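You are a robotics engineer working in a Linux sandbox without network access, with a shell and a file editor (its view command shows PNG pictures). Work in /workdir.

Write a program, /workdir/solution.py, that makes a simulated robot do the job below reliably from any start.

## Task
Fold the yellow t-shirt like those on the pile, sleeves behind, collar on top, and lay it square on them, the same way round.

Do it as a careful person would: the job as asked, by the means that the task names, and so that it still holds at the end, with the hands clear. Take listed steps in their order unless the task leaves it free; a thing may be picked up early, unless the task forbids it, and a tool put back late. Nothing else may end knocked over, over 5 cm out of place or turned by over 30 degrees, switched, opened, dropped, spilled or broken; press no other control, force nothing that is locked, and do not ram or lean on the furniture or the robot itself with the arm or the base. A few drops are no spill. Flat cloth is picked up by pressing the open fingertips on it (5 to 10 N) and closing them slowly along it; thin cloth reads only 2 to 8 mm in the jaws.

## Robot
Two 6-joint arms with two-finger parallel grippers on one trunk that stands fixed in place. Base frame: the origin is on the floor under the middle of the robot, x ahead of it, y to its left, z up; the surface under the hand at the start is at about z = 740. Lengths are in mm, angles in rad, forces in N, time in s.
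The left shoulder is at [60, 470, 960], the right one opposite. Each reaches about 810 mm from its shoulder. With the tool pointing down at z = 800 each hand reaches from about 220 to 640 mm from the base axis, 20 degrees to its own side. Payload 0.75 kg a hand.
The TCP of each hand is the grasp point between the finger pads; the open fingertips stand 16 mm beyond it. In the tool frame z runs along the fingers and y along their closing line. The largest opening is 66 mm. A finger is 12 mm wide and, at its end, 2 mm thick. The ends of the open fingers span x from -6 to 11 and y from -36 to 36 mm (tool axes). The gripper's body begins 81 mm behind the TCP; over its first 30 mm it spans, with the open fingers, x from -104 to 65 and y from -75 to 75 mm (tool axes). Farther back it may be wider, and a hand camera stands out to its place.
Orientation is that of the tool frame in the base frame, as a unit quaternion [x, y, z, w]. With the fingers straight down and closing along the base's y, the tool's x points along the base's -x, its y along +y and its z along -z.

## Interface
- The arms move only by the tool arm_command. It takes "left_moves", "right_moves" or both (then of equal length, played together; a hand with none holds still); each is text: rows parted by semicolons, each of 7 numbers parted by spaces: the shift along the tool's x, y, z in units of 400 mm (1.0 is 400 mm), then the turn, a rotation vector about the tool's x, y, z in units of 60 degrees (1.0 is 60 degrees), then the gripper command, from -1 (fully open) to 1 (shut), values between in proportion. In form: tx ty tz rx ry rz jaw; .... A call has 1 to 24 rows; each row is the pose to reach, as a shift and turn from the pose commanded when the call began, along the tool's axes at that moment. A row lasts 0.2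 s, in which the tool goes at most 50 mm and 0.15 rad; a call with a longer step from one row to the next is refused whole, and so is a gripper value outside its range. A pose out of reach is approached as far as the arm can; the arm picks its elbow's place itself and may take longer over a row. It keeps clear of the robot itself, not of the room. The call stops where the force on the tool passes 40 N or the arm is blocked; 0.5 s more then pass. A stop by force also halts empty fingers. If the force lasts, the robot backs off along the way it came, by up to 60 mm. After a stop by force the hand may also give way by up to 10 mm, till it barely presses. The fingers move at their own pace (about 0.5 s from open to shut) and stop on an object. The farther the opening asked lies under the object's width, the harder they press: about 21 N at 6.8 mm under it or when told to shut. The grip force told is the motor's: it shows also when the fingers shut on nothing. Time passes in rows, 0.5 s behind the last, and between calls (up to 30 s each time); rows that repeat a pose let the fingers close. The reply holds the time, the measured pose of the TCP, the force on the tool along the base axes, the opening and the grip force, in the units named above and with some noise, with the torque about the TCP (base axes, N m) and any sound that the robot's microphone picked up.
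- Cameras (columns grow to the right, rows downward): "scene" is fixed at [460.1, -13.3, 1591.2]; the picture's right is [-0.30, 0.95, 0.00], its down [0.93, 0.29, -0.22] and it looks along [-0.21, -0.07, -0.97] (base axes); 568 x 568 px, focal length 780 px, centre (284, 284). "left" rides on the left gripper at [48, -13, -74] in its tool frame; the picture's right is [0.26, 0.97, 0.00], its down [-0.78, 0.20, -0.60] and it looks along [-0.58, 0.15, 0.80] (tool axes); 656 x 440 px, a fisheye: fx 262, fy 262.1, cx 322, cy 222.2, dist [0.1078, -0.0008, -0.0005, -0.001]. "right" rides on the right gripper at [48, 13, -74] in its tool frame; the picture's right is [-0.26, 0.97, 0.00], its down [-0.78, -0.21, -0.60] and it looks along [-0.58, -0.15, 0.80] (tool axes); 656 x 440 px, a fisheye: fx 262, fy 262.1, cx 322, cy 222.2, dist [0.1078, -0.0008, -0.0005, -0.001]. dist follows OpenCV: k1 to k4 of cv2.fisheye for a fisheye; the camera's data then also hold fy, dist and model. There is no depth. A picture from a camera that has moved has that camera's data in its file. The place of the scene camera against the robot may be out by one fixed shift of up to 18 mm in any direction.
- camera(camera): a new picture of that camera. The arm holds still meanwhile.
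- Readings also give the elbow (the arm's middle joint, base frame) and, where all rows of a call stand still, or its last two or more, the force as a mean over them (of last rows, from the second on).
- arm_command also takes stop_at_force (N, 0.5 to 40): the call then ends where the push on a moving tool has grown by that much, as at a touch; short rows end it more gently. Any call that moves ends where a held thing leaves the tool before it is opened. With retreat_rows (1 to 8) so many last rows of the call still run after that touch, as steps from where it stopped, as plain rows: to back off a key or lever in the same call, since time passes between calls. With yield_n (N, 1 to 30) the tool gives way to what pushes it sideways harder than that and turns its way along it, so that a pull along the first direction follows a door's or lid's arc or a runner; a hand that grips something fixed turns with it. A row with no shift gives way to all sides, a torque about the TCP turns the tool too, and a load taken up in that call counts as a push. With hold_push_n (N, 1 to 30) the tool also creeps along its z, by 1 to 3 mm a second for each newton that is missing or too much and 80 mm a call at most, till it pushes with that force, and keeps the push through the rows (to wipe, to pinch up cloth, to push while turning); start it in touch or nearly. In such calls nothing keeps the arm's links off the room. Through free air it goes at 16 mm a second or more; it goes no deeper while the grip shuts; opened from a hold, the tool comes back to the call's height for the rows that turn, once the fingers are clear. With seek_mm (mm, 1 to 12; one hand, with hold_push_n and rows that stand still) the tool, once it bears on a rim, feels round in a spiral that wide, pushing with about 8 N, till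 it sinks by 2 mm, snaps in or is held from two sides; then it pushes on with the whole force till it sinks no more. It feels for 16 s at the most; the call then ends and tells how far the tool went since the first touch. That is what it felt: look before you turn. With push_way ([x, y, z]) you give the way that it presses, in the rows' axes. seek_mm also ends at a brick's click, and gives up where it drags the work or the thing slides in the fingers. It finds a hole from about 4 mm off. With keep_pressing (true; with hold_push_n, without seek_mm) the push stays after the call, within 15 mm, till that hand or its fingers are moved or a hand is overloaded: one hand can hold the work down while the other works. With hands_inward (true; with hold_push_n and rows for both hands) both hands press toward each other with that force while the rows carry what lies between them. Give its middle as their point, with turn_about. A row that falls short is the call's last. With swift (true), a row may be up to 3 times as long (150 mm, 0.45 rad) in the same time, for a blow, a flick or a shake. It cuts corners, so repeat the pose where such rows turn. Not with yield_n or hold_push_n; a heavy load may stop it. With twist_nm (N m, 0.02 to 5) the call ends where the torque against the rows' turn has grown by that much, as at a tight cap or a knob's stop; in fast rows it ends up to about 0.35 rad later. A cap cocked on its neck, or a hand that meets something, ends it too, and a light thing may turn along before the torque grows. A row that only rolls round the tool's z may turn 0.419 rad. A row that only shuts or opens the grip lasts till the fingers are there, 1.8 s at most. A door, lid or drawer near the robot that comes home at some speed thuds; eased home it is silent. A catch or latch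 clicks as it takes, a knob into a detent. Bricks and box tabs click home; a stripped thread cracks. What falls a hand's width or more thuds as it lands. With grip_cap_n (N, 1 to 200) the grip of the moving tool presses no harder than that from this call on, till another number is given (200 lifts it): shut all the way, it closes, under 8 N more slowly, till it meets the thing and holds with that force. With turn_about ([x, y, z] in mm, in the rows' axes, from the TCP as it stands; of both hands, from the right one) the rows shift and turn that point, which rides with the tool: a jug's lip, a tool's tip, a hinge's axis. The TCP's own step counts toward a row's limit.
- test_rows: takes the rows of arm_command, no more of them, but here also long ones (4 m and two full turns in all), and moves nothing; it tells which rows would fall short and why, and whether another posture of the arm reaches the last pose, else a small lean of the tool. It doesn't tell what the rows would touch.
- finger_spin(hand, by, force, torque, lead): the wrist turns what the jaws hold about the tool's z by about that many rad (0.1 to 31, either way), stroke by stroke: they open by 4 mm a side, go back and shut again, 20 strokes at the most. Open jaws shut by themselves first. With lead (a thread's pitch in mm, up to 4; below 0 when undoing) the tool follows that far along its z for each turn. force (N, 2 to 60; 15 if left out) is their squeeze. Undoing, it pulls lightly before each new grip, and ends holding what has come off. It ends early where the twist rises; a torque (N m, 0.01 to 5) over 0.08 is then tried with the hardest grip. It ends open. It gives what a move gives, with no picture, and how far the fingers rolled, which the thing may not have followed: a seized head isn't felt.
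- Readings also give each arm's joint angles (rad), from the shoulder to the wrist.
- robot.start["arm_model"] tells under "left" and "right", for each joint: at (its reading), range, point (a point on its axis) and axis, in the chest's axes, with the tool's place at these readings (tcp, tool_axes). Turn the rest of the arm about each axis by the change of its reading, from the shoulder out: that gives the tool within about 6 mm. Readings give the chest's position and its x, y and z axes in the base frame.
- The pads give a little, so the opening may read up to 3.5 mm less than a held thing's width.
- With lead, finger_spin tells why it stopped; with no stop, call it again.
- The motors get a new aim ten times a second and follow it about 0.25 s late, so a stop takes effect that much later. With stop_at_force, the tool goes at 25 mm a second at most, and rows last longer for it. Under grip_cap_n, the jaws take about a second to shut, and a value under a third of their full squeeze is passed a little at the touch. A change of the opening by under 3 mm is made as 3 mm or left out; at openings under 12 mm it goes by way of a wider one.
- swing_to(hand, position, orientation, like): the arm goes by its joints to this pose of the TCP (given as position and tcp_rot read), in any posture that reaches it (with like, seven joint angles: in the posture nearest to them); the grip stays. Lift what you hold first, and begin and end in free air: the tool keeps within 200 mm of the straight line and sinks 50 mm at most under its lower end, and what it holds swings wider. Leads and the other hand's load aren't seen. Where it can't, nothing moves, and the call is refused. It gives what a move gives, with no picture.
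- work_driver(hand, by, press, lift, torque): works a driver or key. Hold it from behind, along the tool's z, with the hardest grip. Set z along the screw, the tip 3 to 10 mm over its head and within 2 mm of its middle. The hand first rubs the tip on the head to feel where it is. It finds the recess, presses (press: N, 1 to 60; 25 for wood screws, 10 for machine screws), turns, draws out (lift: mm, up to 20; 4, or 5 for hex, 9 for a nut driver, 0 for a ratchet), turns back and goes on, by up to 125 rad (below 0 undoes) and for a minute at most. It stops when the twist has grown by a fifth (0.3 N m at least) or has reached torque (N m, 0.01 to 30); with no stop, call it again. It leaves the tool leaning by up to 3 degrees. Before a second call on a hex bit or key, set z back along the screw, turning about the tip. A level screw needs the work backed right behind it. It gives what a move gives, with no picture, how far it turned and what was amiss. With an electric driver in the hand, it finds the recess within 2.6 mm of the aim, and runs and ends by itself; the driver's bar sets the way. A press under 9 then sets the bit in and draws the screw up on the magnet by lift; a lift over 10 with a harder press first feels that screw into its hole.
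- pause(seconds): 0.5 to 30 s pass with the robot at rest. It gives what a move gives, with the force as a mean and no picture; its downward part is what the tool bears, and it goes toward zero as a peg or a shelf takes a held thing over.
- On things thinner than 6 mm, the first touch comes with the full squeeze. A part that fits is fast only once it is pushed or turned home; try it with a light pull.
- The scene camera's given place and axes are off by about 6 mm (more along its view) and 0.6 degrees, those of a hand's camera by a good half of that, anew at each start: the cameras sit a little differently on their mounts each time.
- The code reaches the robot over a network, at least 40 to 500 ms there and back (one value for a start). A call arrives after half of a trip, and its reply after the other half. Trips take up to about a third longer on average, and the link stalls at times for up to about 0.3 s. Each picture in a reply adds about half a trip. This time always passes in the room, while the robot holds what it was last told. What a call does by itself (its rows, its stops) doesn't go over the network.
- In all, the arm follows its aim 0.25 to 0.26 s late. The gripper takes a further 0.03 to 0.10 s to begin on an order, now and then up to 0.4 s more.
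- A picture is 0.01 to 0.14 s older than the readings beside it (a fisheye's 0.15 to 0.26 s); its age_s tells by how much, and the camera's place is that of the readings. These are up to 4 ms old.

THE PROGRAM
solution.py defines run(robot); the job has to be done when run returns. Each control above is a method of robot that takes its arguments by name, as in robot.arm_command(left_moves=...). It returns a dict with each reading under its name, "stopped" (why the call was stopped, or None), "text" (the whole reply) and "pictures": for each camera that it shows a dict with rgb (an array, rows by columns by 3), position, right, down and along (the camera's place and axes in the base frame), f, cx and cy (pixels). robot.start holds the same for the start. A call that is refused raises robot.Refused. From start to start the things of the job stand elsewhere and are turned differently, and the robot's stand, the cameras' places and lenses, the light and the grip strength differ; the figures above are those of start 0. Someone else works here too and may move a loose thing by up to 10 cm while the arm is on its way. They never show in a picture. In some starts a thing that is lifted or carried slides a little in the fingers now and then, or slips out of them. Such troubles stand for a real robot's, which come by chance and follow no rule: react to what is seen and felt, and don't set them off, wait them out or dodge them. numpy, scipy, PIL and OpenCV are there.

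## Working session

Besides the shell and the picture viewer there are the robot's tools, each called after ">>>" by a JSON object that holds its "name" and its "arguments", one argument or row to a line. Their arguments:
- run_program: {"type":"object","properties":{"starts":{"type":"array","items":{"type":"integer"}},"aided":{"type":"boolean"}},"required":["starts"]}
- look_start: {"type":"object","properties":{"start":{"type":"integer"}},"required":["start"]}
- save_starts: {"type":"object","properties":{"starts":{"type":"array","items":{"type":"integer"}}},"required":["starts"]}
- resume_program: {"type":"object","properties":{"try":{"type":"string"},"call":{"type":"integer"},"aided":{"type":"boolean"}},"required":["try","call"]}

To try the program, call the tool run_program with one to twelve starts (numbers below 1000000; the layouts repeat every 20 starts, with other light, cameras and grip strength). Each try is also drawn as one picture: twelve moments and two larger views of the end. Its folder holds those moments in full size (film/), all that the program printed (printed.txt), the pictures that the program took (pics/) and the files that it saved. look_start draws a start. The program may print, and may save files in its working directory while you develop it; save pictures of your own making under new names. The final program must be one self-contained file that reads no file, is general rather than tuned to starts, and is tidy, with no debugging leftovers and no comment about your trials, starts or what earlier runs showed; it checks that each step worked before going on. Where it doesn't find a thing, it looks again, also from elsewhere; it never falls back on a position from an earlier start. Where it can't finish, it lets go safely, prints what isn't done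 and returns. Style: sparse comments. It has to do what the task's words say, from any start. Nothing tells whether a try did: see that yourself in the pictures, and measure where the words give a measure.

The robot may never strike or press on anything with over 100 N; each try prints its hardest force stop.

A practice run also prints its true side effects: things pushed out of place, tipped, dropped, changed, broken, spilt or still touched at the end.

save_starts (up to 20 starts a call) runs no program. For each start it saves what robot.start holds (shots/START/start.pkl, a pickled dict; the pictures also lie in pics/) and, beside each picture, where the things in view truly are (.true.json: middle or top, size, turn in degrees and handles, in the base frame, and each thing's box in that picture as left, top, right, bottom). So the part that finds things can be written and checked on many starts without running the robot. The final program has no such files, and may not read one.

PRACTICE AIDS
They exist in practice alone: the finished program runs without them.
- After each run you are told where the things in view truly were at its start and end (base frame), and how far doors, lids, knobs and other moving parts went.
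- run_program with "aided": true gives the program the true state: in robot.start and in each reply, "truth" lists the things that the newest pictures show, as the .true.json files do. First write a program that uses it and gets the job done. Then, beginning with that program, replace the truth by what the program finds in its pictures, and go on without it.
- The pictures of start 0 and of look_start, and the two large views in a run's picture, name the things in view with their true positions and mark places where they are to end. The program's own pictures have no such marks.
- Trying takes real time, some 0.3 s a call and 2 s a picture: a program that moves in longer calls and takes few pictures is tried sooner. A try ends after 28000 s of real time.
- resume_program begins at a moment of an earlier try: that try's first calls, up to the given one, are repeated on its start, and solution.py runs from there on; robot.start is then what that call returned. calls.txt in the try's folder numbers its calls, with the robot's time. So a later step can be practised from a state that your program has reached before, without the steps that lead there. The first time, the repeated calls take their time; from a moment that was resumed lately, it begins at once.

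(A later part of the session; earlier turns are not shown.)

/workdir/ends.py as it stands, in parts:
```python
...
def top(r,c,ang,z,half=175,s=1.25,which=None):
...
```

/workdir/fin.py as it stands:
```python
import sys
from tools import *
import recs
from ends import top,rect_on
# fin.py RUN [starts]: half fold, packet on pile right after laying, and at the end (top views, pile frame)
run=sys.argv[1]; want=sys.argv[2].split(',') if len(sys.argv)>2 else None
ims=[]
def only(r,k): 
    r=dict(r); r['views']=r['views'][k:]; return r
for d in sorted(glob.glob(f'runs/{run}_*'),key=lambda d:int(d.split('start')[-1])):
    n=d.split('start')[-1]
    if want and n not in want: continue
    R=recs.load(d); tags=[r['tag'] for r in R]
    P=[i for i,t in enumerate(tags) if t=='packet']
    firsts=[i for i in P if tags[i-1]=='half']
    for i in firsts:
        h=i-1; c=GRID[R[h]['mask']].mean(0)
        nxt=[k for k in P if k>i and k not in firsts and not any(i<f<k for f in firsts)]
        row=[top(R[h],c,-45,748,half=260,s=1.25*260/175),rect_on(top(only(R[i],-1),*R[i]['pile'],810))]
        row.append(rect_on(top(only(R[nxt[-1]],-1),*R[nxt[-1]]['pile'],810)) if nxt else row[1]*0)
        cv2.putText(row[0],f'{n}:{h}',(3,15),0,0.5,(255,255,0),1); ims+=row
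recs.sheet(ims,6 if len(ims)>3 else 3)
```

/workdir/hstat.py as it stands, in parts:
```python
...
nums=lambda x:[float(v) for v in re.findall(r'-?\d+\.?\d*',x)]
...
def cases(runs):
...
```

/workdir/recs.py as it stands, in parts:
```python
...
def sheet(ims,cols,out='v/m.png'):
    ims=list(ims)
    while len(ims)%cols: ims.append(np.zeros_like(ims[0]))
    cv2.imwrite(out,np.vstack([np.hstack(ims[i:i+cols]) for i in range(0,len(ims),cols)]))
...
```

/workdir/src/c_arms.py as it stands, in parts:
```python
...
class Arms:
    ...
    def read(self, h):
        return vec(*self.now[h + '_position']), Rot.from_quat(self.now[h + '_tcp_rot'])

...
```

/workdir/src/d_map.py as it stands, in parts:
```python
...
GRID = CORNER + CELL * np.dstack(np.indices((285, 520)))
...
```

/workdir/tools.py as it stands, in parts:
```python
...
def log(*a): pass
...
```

>>> {"name": "run_program", "arguments": {
  "starts": [64,65,66,67,68,69,70,71,72,73,75,77],
  "aided": true
}}

```text
start 64: the program ran to its end; ended at 917 s after 408 calls; force stops 1, the hardest at 40 N; side effects: none; picture: runs/056_start64/film.png
truly, at the start (base frame, mm): yellow t-shirt middle [544.0, 57.0, 775.0], its own corners (two of the hem, then the upper outer ends) [[467.0, 81.0, 742.0], [545.0, 80.0, 741.0], [535.0, -43.0, 741.0], [504.0, 142.0, 743.0]], the middle of its top edge [621.0, -17.0, 742.0], 17% lying open; folded yellow t-shirt middle [466.0, -347.0, 771.0], turned -94.0 degrees; folded yellow t-shirt middle [475.0, -347.0, 750.0], turned -96.0 degrees
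truly, at the end (base frame, mm): yellow t-shirt middle [456.0, -343.0, 795.0], its own corners (two of the hem, then the upper outer ends) [[553.0, -366.0, 783.0], [537.0, -381.0, 791.0], [470.0, -327.0, 796.0], [496.0, -345.0, 782.0]], the middle of its top edge [567.0, -389.0, 791.0], 27% lying open; folded yellow t-shirt middle [454.0, -337.0, 771.0], turned -106.0 degrees; folded yellow t-shirt middle [460.0, -346.0, 750.0], turned -107.0 degrees
Trouble: the shirt does not lie neatly on the pile
Done: the shirt lies folded on the pile.

start 65: the program ran to its end; ended at 397 s after 209 calls; force stops 0; side effects: none; picture: runs/056_start65/film.png
truly, at the start (base frame, mm): yellow t-shirt middle [447.0, 14.0, 775.0], its own corners (two of the hem, then the upper outer ends) [[366.0, 9.0, 742.0], [439.0, 36.0, 741.0], [474.0, -82.0, 741.0], [378.0, 80.0, 743.0]], the middle of its top edge [545.0, -27.0, 742.0], 17% lying open; folded yellow t-shirt middle [479.0, -408.0, 771.0], turned -99.0 degrees; folded yellow t-shirt middle [489.0, -412.0, 750.0], turned -102.0 degrees
truly, at the end (base frame, mm): yellow t-shirt middle [459.0, -402.0, 794.0], its own corners (two of the hem, then the upper outer ends) [[591.0, -379.0, 783.0], [570.0, -459.0, 783.0], [477.0, -369.0, 790.0], [449.0, -431.0, 785.0]], the middle of its top edge [569.0, -421.0, 787.0], 28% lying open; folded yellow t-shirt middle [472.0, -403.0, 771.0], turned -101.0 degrees; folded yellow t-shirt middle [473.0, -404.0, 750.0], turned -105.0 degrees
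Done: the shirt lies folded on the pile.

start 66: the program ran to its end; ended at 860 s after 461 calls; force stops 2, the hardest at 41 N; side effects: none; picture: runs/056_start66/film.png
truly, at the start (base frame, mm): yellow t-shirt middle [463.0, 68.0, 775.0], its own corners (two of the hem, then the upper outer ends) [[389.0, 100.0, 742.0], [466.0, 91.0, 741.0], [444.0, -31.0, 741.0], [431.0, 157.0, 743.0]], the middle of its top edge [532.0, -13.0, 742.0], 17% lying open; folded yellow t-shirt middle [417.0, -376.0, 771.0], turned -101.0 degrees; folded yellow t-shirt middle [427.0, -379.0, 750.0], turned -104.0 degrees
truly, at the end (base frame, mm): yellow t-shirt middle [405.0, -374.0, 791.0], its own corners (two of the hem, then the upper outer ends) [[464.0, -426.0, 784.0], [476.0, -433.0, 783.0], [423.0, -333.0, 793.0], [436.0, -381.0, 785.0]], the middle of its top edge [512.0, -472.0, 781.0], 32% lying open
Trouble: the shirt is not halved evenly
Trouble: the fingers hold nothing
Trouble: the shirt is not halved evenly
Trouble: stopped in row 1 (right hand): the held thing left the tool; the commanded pose is now the measured one
Trouble: the shirt does not lie neatly on the pile
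Trouble: late
Not done: the shirt does not lie neatly folded on the pile.

start 67: the program ran to its end; ended at 373 s after 211 calls; force stops 0; side effects: none; picture: runs/056_start67/film.png
truly, at the start (base frame, mm): yellow t-shirt middle [430.0, -3.0, 775.0], its own corners (two of the hem, then the upper outer ends) [[350.0, -15.0, 742.0], [421.0, 18.0, 741.0], [465.0, -96.0, 741.0], [356.0, 56.0, 743.0]], the middle of its top edge [531.0, -36.0, 742.0], 17% lying open; folded yellow t-shirt middle [391.0, -498.0, 771.0], turned -81.0 degrees; folded yellow t-shirt middle [402.0, -486.0, 750.0], turned -83.0 degrees
truly, at the end (base frame, mm): yellow t-shirt middle [381.0, -490.0, 794.0], its own corners (two of the hem, then the upper outer ends) [[474.0, -491.0, 783.0], [501.0, -499.0, 783.0], [383.0, -453.0, 792.0], [373.0, -509.0, 786.0]], the middle of its top edge [507.0, -472.0, 787.0], 29% lying open; folded yellow t-shirt middle [394.0, -490.0, 771.0], turned -85.0 degrees; folded yellow t-shirt middle [403.0, -482.0, 750.0], turned -87.0 degrees
Done: the shirt lies folded on the pile.

start 68: the program ran to its end; ended at 793 s after 388 calls; force stops 0; side effects: none; picture: runs/056_start68/film.png
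truly, at the start (base frame, mm): yellow t-shirt middle [528.0, 79.0, 775.0], its own corners (two of the hem, then the upper outer ends) [[450.0, 98.0, 742.0], [528.0, 103.0, 741.0], [527.0, -21.0, 741.0], [482.0, 162.0, 743.0]], the middle of its top edge [610.0, 12.0, 742.0], 17% lying open; folded yellow t-shirt middle [498.0, -317.0, 771.0], turned -96.0 degrees; folded yellow t-shirt middle [508.0, -319.0, 750.0], turned -98.0 degrees
truly, at the end (base frame, mm): yellow t-shirt middle [516.0, 50.0, 746.0], its own corners (two of the hem, then the upper outer ends) [[422.0, 78.0, 742.0], [592.0, 292.0, 764.0], [280.0, 144.0, 744.0], [650.0, -201.0, 755.0]], the middle of its top edge [422.0, -100.0, 742.0], 62% lying open
Trouble: stopped in row 1 (right hand): the held thing left the tool; the commanded pose is now the measured one
Trouble: stopped in row 9 (left hand): the held thing left the tool; the commanded pose is now the measured one
Trouble: the fingers do not catch all layers
Trouble: late
Not done: the shirt does not lie neatly folded on the pile.

start 69: the program ran to its end; ended at 698 s after 327 calls; force stops 0; side effects: none; picture: runs/056_start69/film.png
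truly, at the start (base frame, mm): yellow t-shirt middle [482.0, 53.0, 775.0], its own corners (two of the hem, then the upper outer ends) [[402.0, 61.0, 742.0], [479.0, 76.0, 741.0], [494.0, -47.0, 741.0], [425.0, 128.0, 743.0]], the middle of its top edge [572.0, -4.0, 742.0], 17% lying open; folded yellow t-shirt middle [521.0, -379.0, 771.0], turned -106.0 degrees; folded yellow t-shirt middle [531.0, -380.0, 750.0], turned -108.0 degrees
truly, at the end (base frame, mm): yellow t-shirt middle [506.0, -372.0, 794.0], its own corners (two of the hem, then the upper outer ends) [[577.0, -395.0, 785.0], [606.0, -458.0, 783.0], [538.0, -342.0, 793.0], [511.0, -379.0, 782.0]], the middle of its top edge [618.0, -414.0, 786.0], 29% lying open; folded yellow t-shirt middle [517.0, -377.0, 771.0], turned -108.0 degrees; folded yellow t-shirt middle [514.0, -379.0, 750.0], turned -112.0 degrees
Trouble: stopped in row 1 (right hand): the held thing left the tool; the commanded pose is now the measured one
Done: the shirt lies folded on the pile.

start 70: the program ran to its end; ended at 591 s after 290 calls; force stops 0; side effects: none; picture: runs/056_start70/film.png
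truly, at the start (base frame, mm): yellow t-shirt middle [401.0, -36.0, 775.0], its own corners (two of the hem, then the upper outer ends) [[323.0, -14.0, 742.0], [401.0, -13.0, 741.0], [395.0, -136.0, 741.0], [358.0, 48.0, 743.0]], the middle of its top edge [480.0, -107.0, 742.0], 17% lying open; folded yellow t-shirt middle [469.0, -354.0, 771.0], turned -71.0 degrees; folded yellow t-shirt middle [478.0, -341.0, 750.0], turned -74.0 degrees
truly, at the end (base frame, mm): yellow t-shirt middle [456.0, -355.0, 794.0], its own corners (two of the hem, then the upper outer ends) [[551.0, -318.0, 783.0], [569.0, -372.0, 783.0], [465.0, -315.0, 791.0], [468.0, -365.0, 782.0]], the middle of its top edge [574.0, -332.0, 793.0], 28% lying open; folded yellow t-shirt middle [459.0, -352.0, 771.0], turned -76.0 degrees; folded yellow t-shirt middle [463.0, -345.0, 750.0], turned -79.0 degrees
Trouble: the shirt is not halved evenly
Done: the shirt lies folded on the pile.

start 71: the program ran to its end; ended at 748 s after 384 calls; force stops 0; side effects: none; picture: runs/056_start71/film.png
truly, at the start (base frame, mm): yellow t-shirt middle [450.0, 88.0, 775.0], its own corners (two of the hem, then the upper outer ends) [[371.0, 105.0, 742.0], [449.0, 111.0, 741.0], [451.0, -12.0, 741.0], [402.0, 169.0, 743.0]], the middle of its top edge [533.0, 22.0, 742.0], 17% lying open; folded yellow t-shirt middle [416.0, -292.0, 771.0], turned -92.0 degrees; folded yellow t-shirt middle [425.0, -291.0, 750.0], turned -95.0 degrees
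truly, at the end (base frame, mm): yellow t-shirt middle [526.0, 4.0, 746.0], its own corners (two of the hem, then the upper outer ends) [[448.0, 63.0, 742.0], [606.0, 287.0, 742.0], [291.0, 87.0, 748.0], [665.0, -203.0, 758.0]], the middle of its top edge [425.0, -159.0, 742.0], 66% lying open
Trouble: the halved shirt does not show its collar and print
Trouble: late
Not done: the shirt does not lie neatly folded on the pile.

start 72: the program ran to its end; ended at 722 s after 391 calls; force stops 0; side effects: none; picture: runs/056_start72/film.png
truly, at the start (base frame, mm): yellow t-shirt middle [382.0, 55.0, 775.0], its own corners (two of the hem, then the upper outer ends) [[303.0, 35.0, 742.0], [370.0, 75.0, 741.0], [426.0, -35.0, 741.0], [302.0, 106.0, 743.0]], the middle of its top edge [485.0, 32.0, 742.0], 17% lying open; folded yellow t-shirt middle [476.0, -235.0, 771.0], turned -83.0 degrees; folded yellow t-shirt middle [488.0, -225.0, 750.0], turned -86.0 degrees
truly, at the end (base frame, mm): yellow t-shirt middle [486.0, -242.0, 795.0], its own corners (two of the hem, then the upper outer ends) [[572.0, -215.0, 783.0], [607.0, -274.0, 783.0], [503.0, -196.0, 805.0], [527.0, -254.0, 783.0]], the middle of its top edge [604.0, -261.0, 786.0], 27% lying open; folded yellow t-shirt middle [487.0, -245.0, 771.0], turned -90.0 degrees; folded yellow t-shirt middle [488.0, -274.0, 750.0], turned -95.0 degrees
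Trouble: the shirt is not halved evenly
Trouble: stopped in row 3 (left hand): the held thing left the tool; the commanded pose is now the measured one
Done: the shirt lies folded on the pile.

start 73: the program ran to its end; ended at 772 s after 367 calls; force stops 0; side effects: none; picture: runs/056_start73/film.png
truly, at the start (base frame, mm): yellow t-shirt middle [445.0, 217.0, 775.0], its own corners (two of the hem, then the upper outer ends) [[365.0, 218.0, 742.0], [440.0, 239.0, 741.0], [465.0, 118.0, 741.0], [382.0, 287.0, 743.0]], the middle of its top edge [540.0, 168.0, 742.0], 17% lying open; folded yellow t-shirt middle [425.0, -195.0, 771.0], turned -82.0 degrees; folded yellow t-shirt middle [437.0, -184.0, 750.0], turned -85.0 degrees
truly, at the end (base frame, mm): yellow t-shirt middle [505.0, 28.0, 748.0], its own corners (two of the hem, then the upper outer ends) [[399.0, 62.0, 749.0], [548.0, 310.0, 743.0], [294.0, 122.0, 746.0], [591.0, -192.0, 748.0]], the middle of its top edge [426.0, -103.0, 758.0], 54% lying open
Trouble: the shirt is not halved evenly
Trouble: the shirt is not halved evenly
Trouble: late
Not done: the shirt does not lie neatly folded on the pile.

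start 75: the program ran to its end; ended at 794 s after 374 calls; force stops 0; side effects: none; picture: runs/056_start75/film.png
truly, at the start (base frame, mm): yellow t-shirt middle [414.0, -48.0, 775.0], its own corners (two of the hem, then the upper outer ends) [[333.0, -49.0, 742.0], [408.0, -26.0, 741.0], [436.0, -146.0, 741.0], [349.0, 21.0, 743.0]], the middle of its top edge [510.0, -95.0, 742.0], 17% lying open; folded yellow t-shirt middle [429.0, -446.0, 771.0], turned -63.0 degrees; folded yellow t-shirt middle [436.0, -438.0, 750.0], turned -66.0 degrees
truly, at the end (base frame, mm): yellow t-shirt middle [551.0, 104.0, 749.0], its own corners (two of the hem, then the upper outer ends) [[645.0, -178.0, 752.0], [392.0, -68.0, 753.0], [383.0, 294.0, 741.0], [628.0, 46.0, 746.0]], the middle of its top edge [581.0, 308.0, 761.0], 61% lying open; folded yellow t-shirt middle [429.0, -446.0, 771.0], turned -63.0 degrees; folded yellow t-shirt middle [436.0, -438.0, 750.0], turned -66.0 degrees
Trouble: the shirt is not halved evenly
Trouble: the halved shirt does not show its collar and print
Trouble: the shirt is not halved evenly
Trouble: late
Not done: the shirt does not lie neatly folded on the pile.

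start 77: the program ran to its end; ended at 410 s after 210 calls; force stops 0; side effects: none; picture: runs/056_start77/film.png
truly, at the start (base frame, mm): yellow t-shirt middle [498.0, -99.0, 775.0], its own corners (two of the hem, then the upper outer ends) [[424.0, -66.0, 742.0], [502.0, -76.0, 741.0], [478.0, -197.0, 741.0], [467.0, -9.0, 743.0]], the middle of its top edge [566.0, -180.0, 742.0], 17% lying open
truly, at the end (base frame, mm): yellow t-shirt middle [388.0, -514.0, 796.0], its own corners (two of the hem, then the upper outer ends) [[495.0, -548.0, 783.0], [447.0, -624.0, 786.0], [405.0, -490.0, 790.0], [411.0, -553.0, 782.0]], the middle of its top edge [482.0, -584.0, 793.0], 28% lying open; folded yellow t-shirt middle [395.0, -517.0, 771.0], turned -116.0 degrees; folded yellow t-shirt middle [400.0, -510.0, 750.0], turned -117.0 degrees
Done: the shirt lies folded on the pile.
```

```bash
cd /workdir; grep -n "flat?\|half?\|FAULT\|packet:\|TROUBLE" runs/056*/log.txt | sed 's/runs.056_start//; s/.log.txt//' | grep -v "flat? -1[2-9]\|flat? -[456]" | cut -c1-200 | head -150
```

```text
64:78:   flat? -96 ring -95 across -154 170 sleeves -159 276 hem [-236. -233. -234.] top [210. 221. 208.]
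64:89:   half? -46 skew -0.8 back [-159. -164. -165. -166. -163.] lengths [241. 249. 247. 249. 232.] hem 14 sides [[156.0, 176.0, 181.0], [176.0, 234.0, 195.0]] fault -3
64:108:   half? -46 skew -1.3 back [-159. -164. -165. -166. -163.] lengths [241. 249. 247. 249. 232.] hem 14 sides [[159.0, 177.0, 182.0], [175.0, 236.0, 197.0]] fault -3
64:125:   packet: thick 33 ring [-24.  -8.] -6 collar [106. -14.] box [-116. -114.] [135. 101.]
64:126:   FAULT 2
64:127:TROUBLE the shirt does not lie neatly on the pile
64:209:   flat? -95 ring -94 across -160 160 sleeves -150 269 hem [-243. -248. -258.] top [203. 206. 196.]
64:220:   half? -43 skew 1.0 back [-150. -155. -157. -159. -158.] lengths [247. 251. 249. 247. 241.] hem 23 sides [[162.0, 180.0, 186.0], [169.0, 201.0, 197.0]] fault -3
64:236:   half? -43 skew 0.7 back [-150. -155. -158. -158. -159.] lengths [247. 251. 249. 245. 241.] hem 23 sides [[162.0, 178.0, 186.0], [170.0, 201.0, 195.0]] fault -3
64:265:   packet: thick 30 ring [-28.  -7.] -0 collar [107. -19.] box [-121. -109.] [129.  95.]
64:266:   FAULT 3
64:289:   packet: thick 30 ring [-26.  -4.] 2 collar [108. -12.] box [-119. -103.] [129. 102.]
64:290:   FAULT 0
65:72:   flat? -91 ring -91 across -162 168 sleeves -162 273 hem [-217. -238. -252.] top [203. 212. 204.]
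65:83:   half? -47 skew -1.5 back [-148. -150. -152. -152. -152.] lengths [243. 245. 246. 246. 243.] hem 25 sides [[175.0, 204.0, 176.0], [195.0, 221.0, 181.0]] fault -3
65:102:   half? -48 skew -1.1 back [-148. -150. -151. -152. -152.] lengths [244. 245. 245. 246. 244.] hem 25 sides [[175.0, 202.0, 178.0], [195.0, 221.0, 186.0]] fault -3
65:119:   packet: thick 23 ring [-37.   2.] -0 collar [99.  3.] box [-119. -103.] [120. 110.]
65:120:   FAULT 0
65:133:   packet: thick 17 ring [-37.  -4.] -0 collar [99. -0.] box [-131. -107.] [119. 105.]
65:134:   FAULT 0
66:52:   flat? -93 ring -88 across -138 177 sleeves -138 267 hem [-238. -235. -228.] top [203. 222. 207.]
66:63:   half? -46 skew 0.8 back [-151. -154. -157. -158. -159.] lengths [241. 251. 254. 254. 243.] hem 29 sides [[153.0, 172.0, 171.0], [171.0, 225.0, 180.0]] fault 1
66:64:TROUBLE the shirt is not halved evenly
66:160:TROUBLE the fingers hold nothing
66:180:   flat? -98 ring -93 across -150 170 sleeves -147 271 hem [-230. -236. -245.] top [211. 226. 214.]
66:191:   half? -45 skew 1.5 back [-147. -154. -156. -158. -159.] lengths [217. 245. 247. 247. 239.] hem 25 sides [[165.0, 171.0, 175.0], [188.0, 231.0, 186.0]] fault 4
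66:192:TROUBLE the shirt is not halved evenly
66:223:TROUBLE stopped in row 1 (right hand): the held thing left the tool; the commanded pose is now the measured one
66:299:   flat? -92 ring -89 across -157 180 sleeves -156 276 hem [-247. -242. -251.] top [203. 209. 205.]
66:310:   half? -42 skew -2.7 back [-163. -165. -166. -166. -164.] lengths [226. 243. 249. 237. 222.] hem 10 sides [[176.0, 198.0, 176.0], [162.0, 204.0, 180.0]] fault 1
66:326:   half? -42 skew -2.5 back [-162. -164. -165. -166. -163.] lengths [228. 243. 249. 237. 222.] hem 12 sides [[174.0, 199.0, 176.0], [163.0, 204.0, 182.0]] fault 2
66:343:   packet: thick 26 ring [-24. -20.] -7 collar [111. -37.] box [-133.  -99.] [134. 123.]
66:344:   FAULT 21
66:345:TROUBLE the shirt does not lie neatly on the pile
66:348:TROUBLE late
67:77:   flat? -95 ring -93 across -167 169 sleeves -151 277 hem [-226. -228. -232.] top [212. 225. 212.]
67:88:   half? -45 skew -2.3 back [-150. -154. -155. -155. -153.] lengths [241. 245. 243. 243. 236.] hem 19 sides [[169.0, 184.0, 179.0], [173.0, 199.0, 203.0]] fault -6
67:108:   half? -45 skew -2.6 back [-150. -154. -155. -155. -153.] lengths [241. 245. 243. 243. 236.] hem 19 sides [[169.0, 184.0, 180.0], [173.0, 199.0, 199.0]] fault -6
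67:125:   packet: thick 25 ring [-36.   1.] 4 collar [100.   7.] box [-130. -104.] [121. 112.]
67:126:   FAULT 0
67:143:   packet: thick 23 ring [-30.  -2.] 0 collar [104.  -7.] box [-120. -104.] [126. 106.]
67:144:   FAULT 0
68:55:   flat? -91 ring -90 across -142 170 sleeves -144 259 hem [-213. -197. -208.] top [207. 217. 209.]
68:103:TROUBLE stopped in row 1 (right hand): the held thing left the tool; the commanded pose is now the measured one
68:150:TROUBLE stopped in row 9 (left hand): the held thing left the tool; the commanded pose is now the measured one
68:191:   flat? -96 ring -93 across -168 168 sleeves -154 267 hem [-231. -238. -246.] top [205. 219. 213.]
68:202:   half? -44 skew -0.8 back [-155. -156. -158. -160. -161.] lengths [241. 245. 239. 247. 236.] hem 12 sides [[169.0, 193.0, 193.0], [180.0, 237.0, 204.0]] fault -7
68:221:   half? -44 skew -0.4 back [-153. -156. -158. -159. -159.] lengths [239. 245. 239. 247. 236.] hem 12 sides [[167.0, 193.0, 194.0], [180.0, 237.0, 200.0]] fault -7
68:238:TROUBLE the fingers do not catch all layers
68:286:TROUBLE late
69:72:TROUBLE stopped in row 1 (right hand): the held thing left the tool; the commanded pose is now the measured one
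69:147:   flat? -105 ring -99 across -126 176 sleeves -99 255 hem [-255. -264. -273.] top [ 70. 189. 187.]
69:185:   flat? -94 ring -93 across -151 168 sleeves -150 266 hem [-249. -245. -249.] top [195. 201. 196.]
69:196:   half? -44 skew 3.4 back [-152. -159. -165. -168. -167.] lengths [232. 235. 234. 236. 222.] hem 3 sides [[160.0, 193.0, 159.0], [175.0, 215.0, 184.0]] fault -2
69:212:   half? -44 skew 4.2 back [-152. -159. -163. -167. -169.] lengths [232. 236. 233. 236. 224.] hem 3 sides [[159.0, 193.0, 158.0], [175.0, 216.0, 184.0]] fault -1
69:229:   packet: thick 23 ring [-22.  -5.] 3 collar [112.  -5.] box [-125. -103.] [126. 109.]
69:230:   FAULT 0
69:243:   packet: thick 24 ring [-12.  -7.] 1 collar [121. -21.] box [-122. -105.] [125. 106.]
69:244:   FAULT 5
70:53:   flat? -90 ring -83 across -133 173 sleeves -134 284 hem [-207. -213. -227.] top [210. 237. 220.]
70:64:   half? -44 skew 0.8 back [-152. -158. -160. -161. -163.] lengths [213. 239. 245. 251. 234.] hem 17 sides [[155.0, 175.0, 176.0], [179.0, 227.0, 192.0]] fault 12
70:65:TROUBLE the shirt is not halved evenly
70:155:   flat? -94 ring -89 across -164 174 sleeves -159 276 hem [-233. -236. -245.] top [209. 222. 211.]
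70:166:   half? -46 skew 1.2 back [-152. -154. -158. -158. -159.] lengths [235. 239. 237. 243. 230.] hem 10 sides [[170.0, 194.0, 181.0], [187.0, 246.0, 189.0]] fault -9
70:182:   half? -46 skew 0.9 back [-151. -155. -158. -161. -160.] lengths [235. 239. 237. 245. 230.] hem 10 sides [[171.0, 195.0, 181.0], [191.0, 245.0, 187.0]] fault -9
70:199:   packet: thick 24 ring [-21.  -4.] 1 collar [113.  -6.] box [-115. -105.] [124. 104.]
70:200:   FAULT 0
70:217:   packet: thick 23 ring [-24.  -4.] -0 collar [110.  -7.] box [-118. -104.] [121. 104.]
70:218:   FAULT 0
71:128:   flat? -91 ring -85 across -136 177 sleeves -130 269 hem [-222. -227. -239.] top [204. 223. 212.]
71:142:TROUBLE the halved shirt does not show its collar and print
71:272:   flat? -94 ring -98 across -120 161 sleeves -124 252 hem [-232. -228. -229.] top [210. 230. 202.]
71:297:TROUBLE late
72:127:   flat? -94 ring -92 across -151 172 sleeves -150 272 hem [-230. -228. -251.] top [204. 218. 201.]
72:138:   half? -48 skew -2.6 back [-147. -151. -151. -152. -149.] lengths [245. 254. 252. 250. 235.] hem 34 sides [[173.0, 193.0, 205.0], [161.0, 200.0, 158.0]] fault 6
72:139:TROUBLE the shirt is not halved evenly
72:146:   flat? -39 ring -42 across -182 158 sleeves -221 191 hem [-11.  -2.  18.] top [238. 254. 227.]
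72:165:TROUBLE stopped in row 3 (left hand): the held thing left the tool; the commanded pose is now the measured one
72:241:   flat? -97 ring -94 across -166 169 sleeves -161 275 hem [-234. -238. -249.] top [208. 220. 206.]
72:252:   half? -46 skew 0.9 back [-153. -155. -158. -161. -161.] lengths [241. 239. 237. 243. 232.] hem 9 sides [[172.0, 194.0, 185.0], [184.0, 261.0, 187.0]] fault -9
72:267:   half? -46 skew 0.6 back [-154. -155. -158. -160. -161.] lengths [243. 239. 237. 243. 232.] hem 10 sides [[173.0, 195.0, 186.0], [187.0, 258.0, 186.0]] fault -10
72:288:   packet: thick 24 ring [-20.  -8.] -3 collar [111. -15.] box [-115. -105.] [127. 106.]
72:289:   FAULT 0
72:302:   packet: thick 22 ring [-23.  -5.] -5 collar [111. -19.] box [-117. -108.] [120. 109.]
72:303:   FAULT 3
73:69:   flat? 1 ring -35 across -237 90 sleeves -308 115 hem [-107.  -75.   69.] top [178. 163. 162.]
73:106:   flat? -98 ring -93 across -160 171 sleeves -145 276 hem [-225. -231. -246.] top [204. 216. 207.]
73:117:   half? -46 skew -1.3 back [-159. -165. -165. -166. -165.] lengths [226. 251. 247. 247. 224.] hem 15 sides [[173.0, 197.0, 198.0], [159.0, 198.0, 172.0]] fault 2
73:118:TROUBLE the shirt is not halved evenly
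73:193:   flat? -91 ring -86 across -147 178 sleeves -145 273 hem [-222. -230. -244.] top [210. 224. 209.]
73:204:   half? -45 skew 0.5 back [-156. -165. -169. -169. -165.] lengths [213. 238. 243. 251. 228.] hem 3 sides [[152.0, 160.0, 160.0], [193.0, 233.0, 180.0]] fault 12
73:205:TROUBLE the shirt is not halved evenly
73:284:TROUBLE late
75:73:   flat? -91 ring -92 across -159 165 sleeves -153 270 hem [-217. -237. -255.] top [198. 204. 195.]
75:84:   half? -45 skew -1.1 back [-146. -149. -151. -153. -149.] lengths [249. 249. 249. 249. 243.] hem 29 sides [[167.0, 199.0, 169.0], [192.0, 220.0, 186.0]] fault 1
75:85:TROUBLE the shirt is not halved evenly
75:92:   flat? -28 ring -45 across -224 140 sleeves -226 184 hem [-30.  -2.  33.] top [233. 260. 233.]
75:177:   flat? -94 ring -92 across -169 167 sleeves -163 267 hem [-221. -237. -257.] top [206. 214. 201.]
75:187:TROUBLE the halved shirt does not show its collar and print
75:237:   flat? -90 ring -86 across -139 176 sleeves -149 271 hem [-238. -244. -255.] top [209. 218. 198.]
75:248:   half? -46 skew -1.5 back [-169. -172. -175. -175. -173.] lengths [226. 249. 247. 241. 228.] hem -7 sides [[162.0, 179.0, 173.0], [187.0, 214.0, 178.0]] fault 4
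75:249:TROUBLE the shirt is not halved evenly
75:290:TROUBLE late
77:72:   flat? -92 ring -91 across -153 174 sleeves -144 277 hem [-256. -244. -248.] top [200. 206. 200.]
77:83:   half? -47 skew 0.9 back [-152. -156. -157. -161. -162.] lengths [245. 250. 245. 241. 234.] hem 20 sides [[158.0, 181.0, 145.0], [183.0, 249.0, 181.0]] fault -4
77:102:   half? -47 skew 1.2 back [-152. -156. -157. -161. -160.] lengths [245. 250. 245. 241. 233.] hem 20 sides [[159.0, 180.0, 145.0], [184.0, 247.0, 185.0]] fault -4
77:123:   packet: thick 27 ring [-34.  -3.] 1 collar [ 99. -14.] box [-124. -104.] [115. 110.]
77:124:   FAULT 0
77:139:   packet: thick 24 ring [-30.  -3.] -2 collar [104. -15.] box [-122. -104.] [123. 103.]
77:140:   FAULT 0
```

```bash
cd /workdir && python fin.py 056
```

```text
(no output)
```

View /workdir/v/m.png

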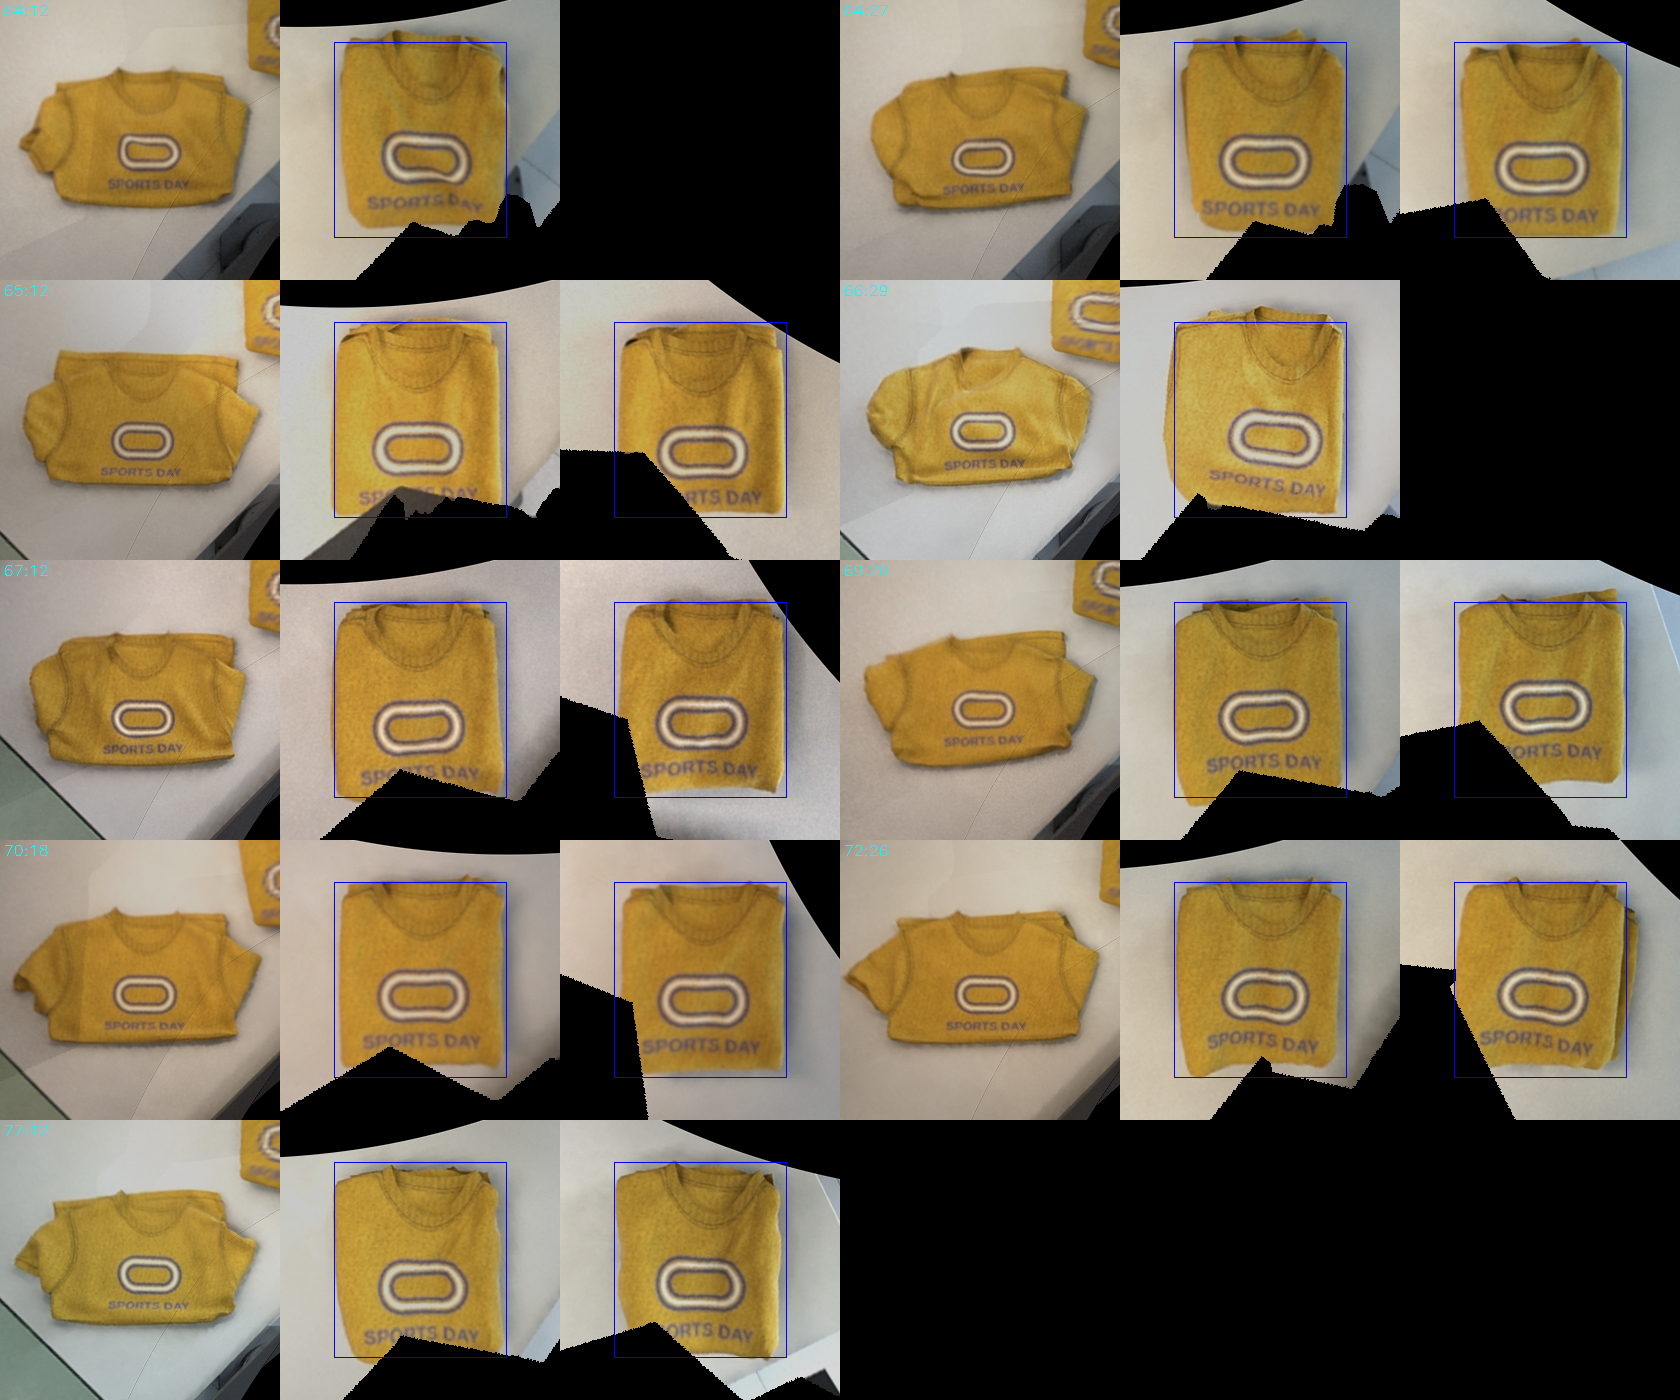

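```bash
cd /workdir && cat > h7.py <<'EOF'
from hstat import *
from ends import top
ims=[]
for d,k,a,b,pin,end in cases(sys.argv[1:]):
    L=open(d+'/log.txt').read().splitlines(); i=L.index(end)
    f=[l for l in L[i:i+12] if 'half?' in l]
    ca,cb=GRID[a['mask']].mean(0),GRID[b['mask']].mean(0)
    A=top(a,ca,-90,744,half=280,s=2.0); B=top(b,cb,-45,748,half=280,s=2.0)[40:240]
    cv2.putText(A,f"{d.split('start')[-1]}:{k} f{f[0].split()[-1] if f else '?'} w{[nums(s)[-1] for s in pin.split('|')[1:3]]}",(3,15),0,0.5,(255,255,0),1)
    ims.append(np.vstack([A,B]))
recs.sheet(ims,7)
EOF
python h7.py 056; python hstat.py 056 | cut -c1-200
```

```text
056.64:6  span 278 w[5.5, 2.0] Hn [-226 -191] Hf [-229  139] N [225  -5] -> ang -46 sag 6 Hn [ 230 -137] Hf [229 137] N [252  -9]
056.64:22 span 271 w[7.3, 4.4] Hn [-239 -178] Hf [-239  141] N [220 -12] -> ang -40 sag 5 Hn [ 238 -143] Hf [211 143] N [245   9]
056.65:6  span 284 w[6.6, 5.7] Hn [-240 -153] Hf [-254  129] N [217   2] -> ang -46 sag 2 Hn [ 236 -164] Hf [243 164] N [223  12]
056.66:4  span 266 w[3.1, 5.0] Hn [-239 -146] Hf [-224  118] N [225 -11] -> ang -44 sag 5 Hn [ 235 -138] Hf [225 138] N [248   0]
056.66:14 span 268 w[5.4, 5.1] Hn [-234 -192] Hf [-242  142] N [228 -10] -> ang -43 sag 4 Hn [ 196 -151] Hf [201 151] N [243  -1]
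056.66:24 span 277 w[4.4, 6.2] Hn [-242 -172] Hf [-239  145] N [218 -15] -> ang -42 sag 4 Hn [ 185 -142] Hf [162 142] N [246 -28]
056.67:6  span 286 w[2.5, 5.5] Hn [-227 -190] Hf [-236  127] N [228   5] -> ang -45 sag 5 Hn [ 231 -149] Hf [217 149] N [235  27]
056.68:16 span 286 w[6.3, 2.7] Hn [-209 -187] Hf [-247  134] N [223  -2] -> ang -43 sag 2 Hn [ 203 -140] Hf [190 140] N [235 -15]
056.69:15 span 264 w[4.8, 6.0] Hn [-241 -162] Hf [-233  164] N [215 -12] -> ang -39 sag 6 Hn [ 230 -163] Hf [216 163] N [226 -13]
056.70:4  span 257 w[5.9, 5.9] Hn [-205 -156] Hf [-236  102] N [229  -4] -> ang -43 sag 6 Hn [ 214 -145] Hf [214 145] N [244  -6]
056.70:13 span 289 w[5.0, 6.3] Hn [-234 -183] Hf [-248  136] N [220  -7] -> ang -44 sag 2 Hn [ 215 -150] Hf [204 150] N [228 -23]
056.71:11 span 261 w[2.1, 2.6] Hn [-189 -151] Hf [-234  127] N [229  -1] -> ang -44 sag 8 Hn [ 200 -110] Hf [164 110] N [265  -6]
056.72:11 span 276 w[4.4, 5.2] Hn [-234 -192] Hf [-251  121] N [220  -6] -> ang -47 sag 5 Hn [ 194 -136] Hf [205 136] N [235  -0]
056.72:21 span 294 w[6.8, 3.9] Hn [-231 -202] Hf [-238  133] N [225  -9] -> ang -43 sag 2 Hn [ 238 -155] Hf [220 155] N [232 -10]
056.73:9  span 285 w[2.0, 3.1] Hn [-223 -203] Hf [-239  116] N [228   2] -> ang -44 sag 6 Hn [ 190 -157] Hf [221 157] N [251  14]
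056.73:17 span 275 w[3.7, 3.1] Hn [-230 -164] Hf [-240  104] N [230 -20] -> ang -45 sag 13 Hn [ 197 -139] Hf [180 139] N [244 -20]
056.75:6  span 275 w[5.5, 2.3] Hn [-239 -161] Hf [-254  122] N [207   5] -> ang -44 sag 6 Hn [ 239 -153] Hf [245 153] N [233   8]
056.75:15 span 285 w[2.3, 2.3] Hn [-224 -175] Hf [-254  127] N [219   4] -> ang -44 sag 2 Hn [ 205 -150] Hf [200 150] N [255  -4]
056.75:21 span 269 w[2.6, 5.5] Hn [-229 -147] Hf [-248  129] N [222 -25] -> ang -45 sag 6 Hn [ 195 -145] Hf [225 145] N [245 -20]
056.77:6  span 281 w[5.8, 4.3] Hn [-222 -155] Hf [-243  146] N [217  -8] -> ang -45 sag 3 Hn [ 221 -141] Hf [229 141] N [231 -33]
```

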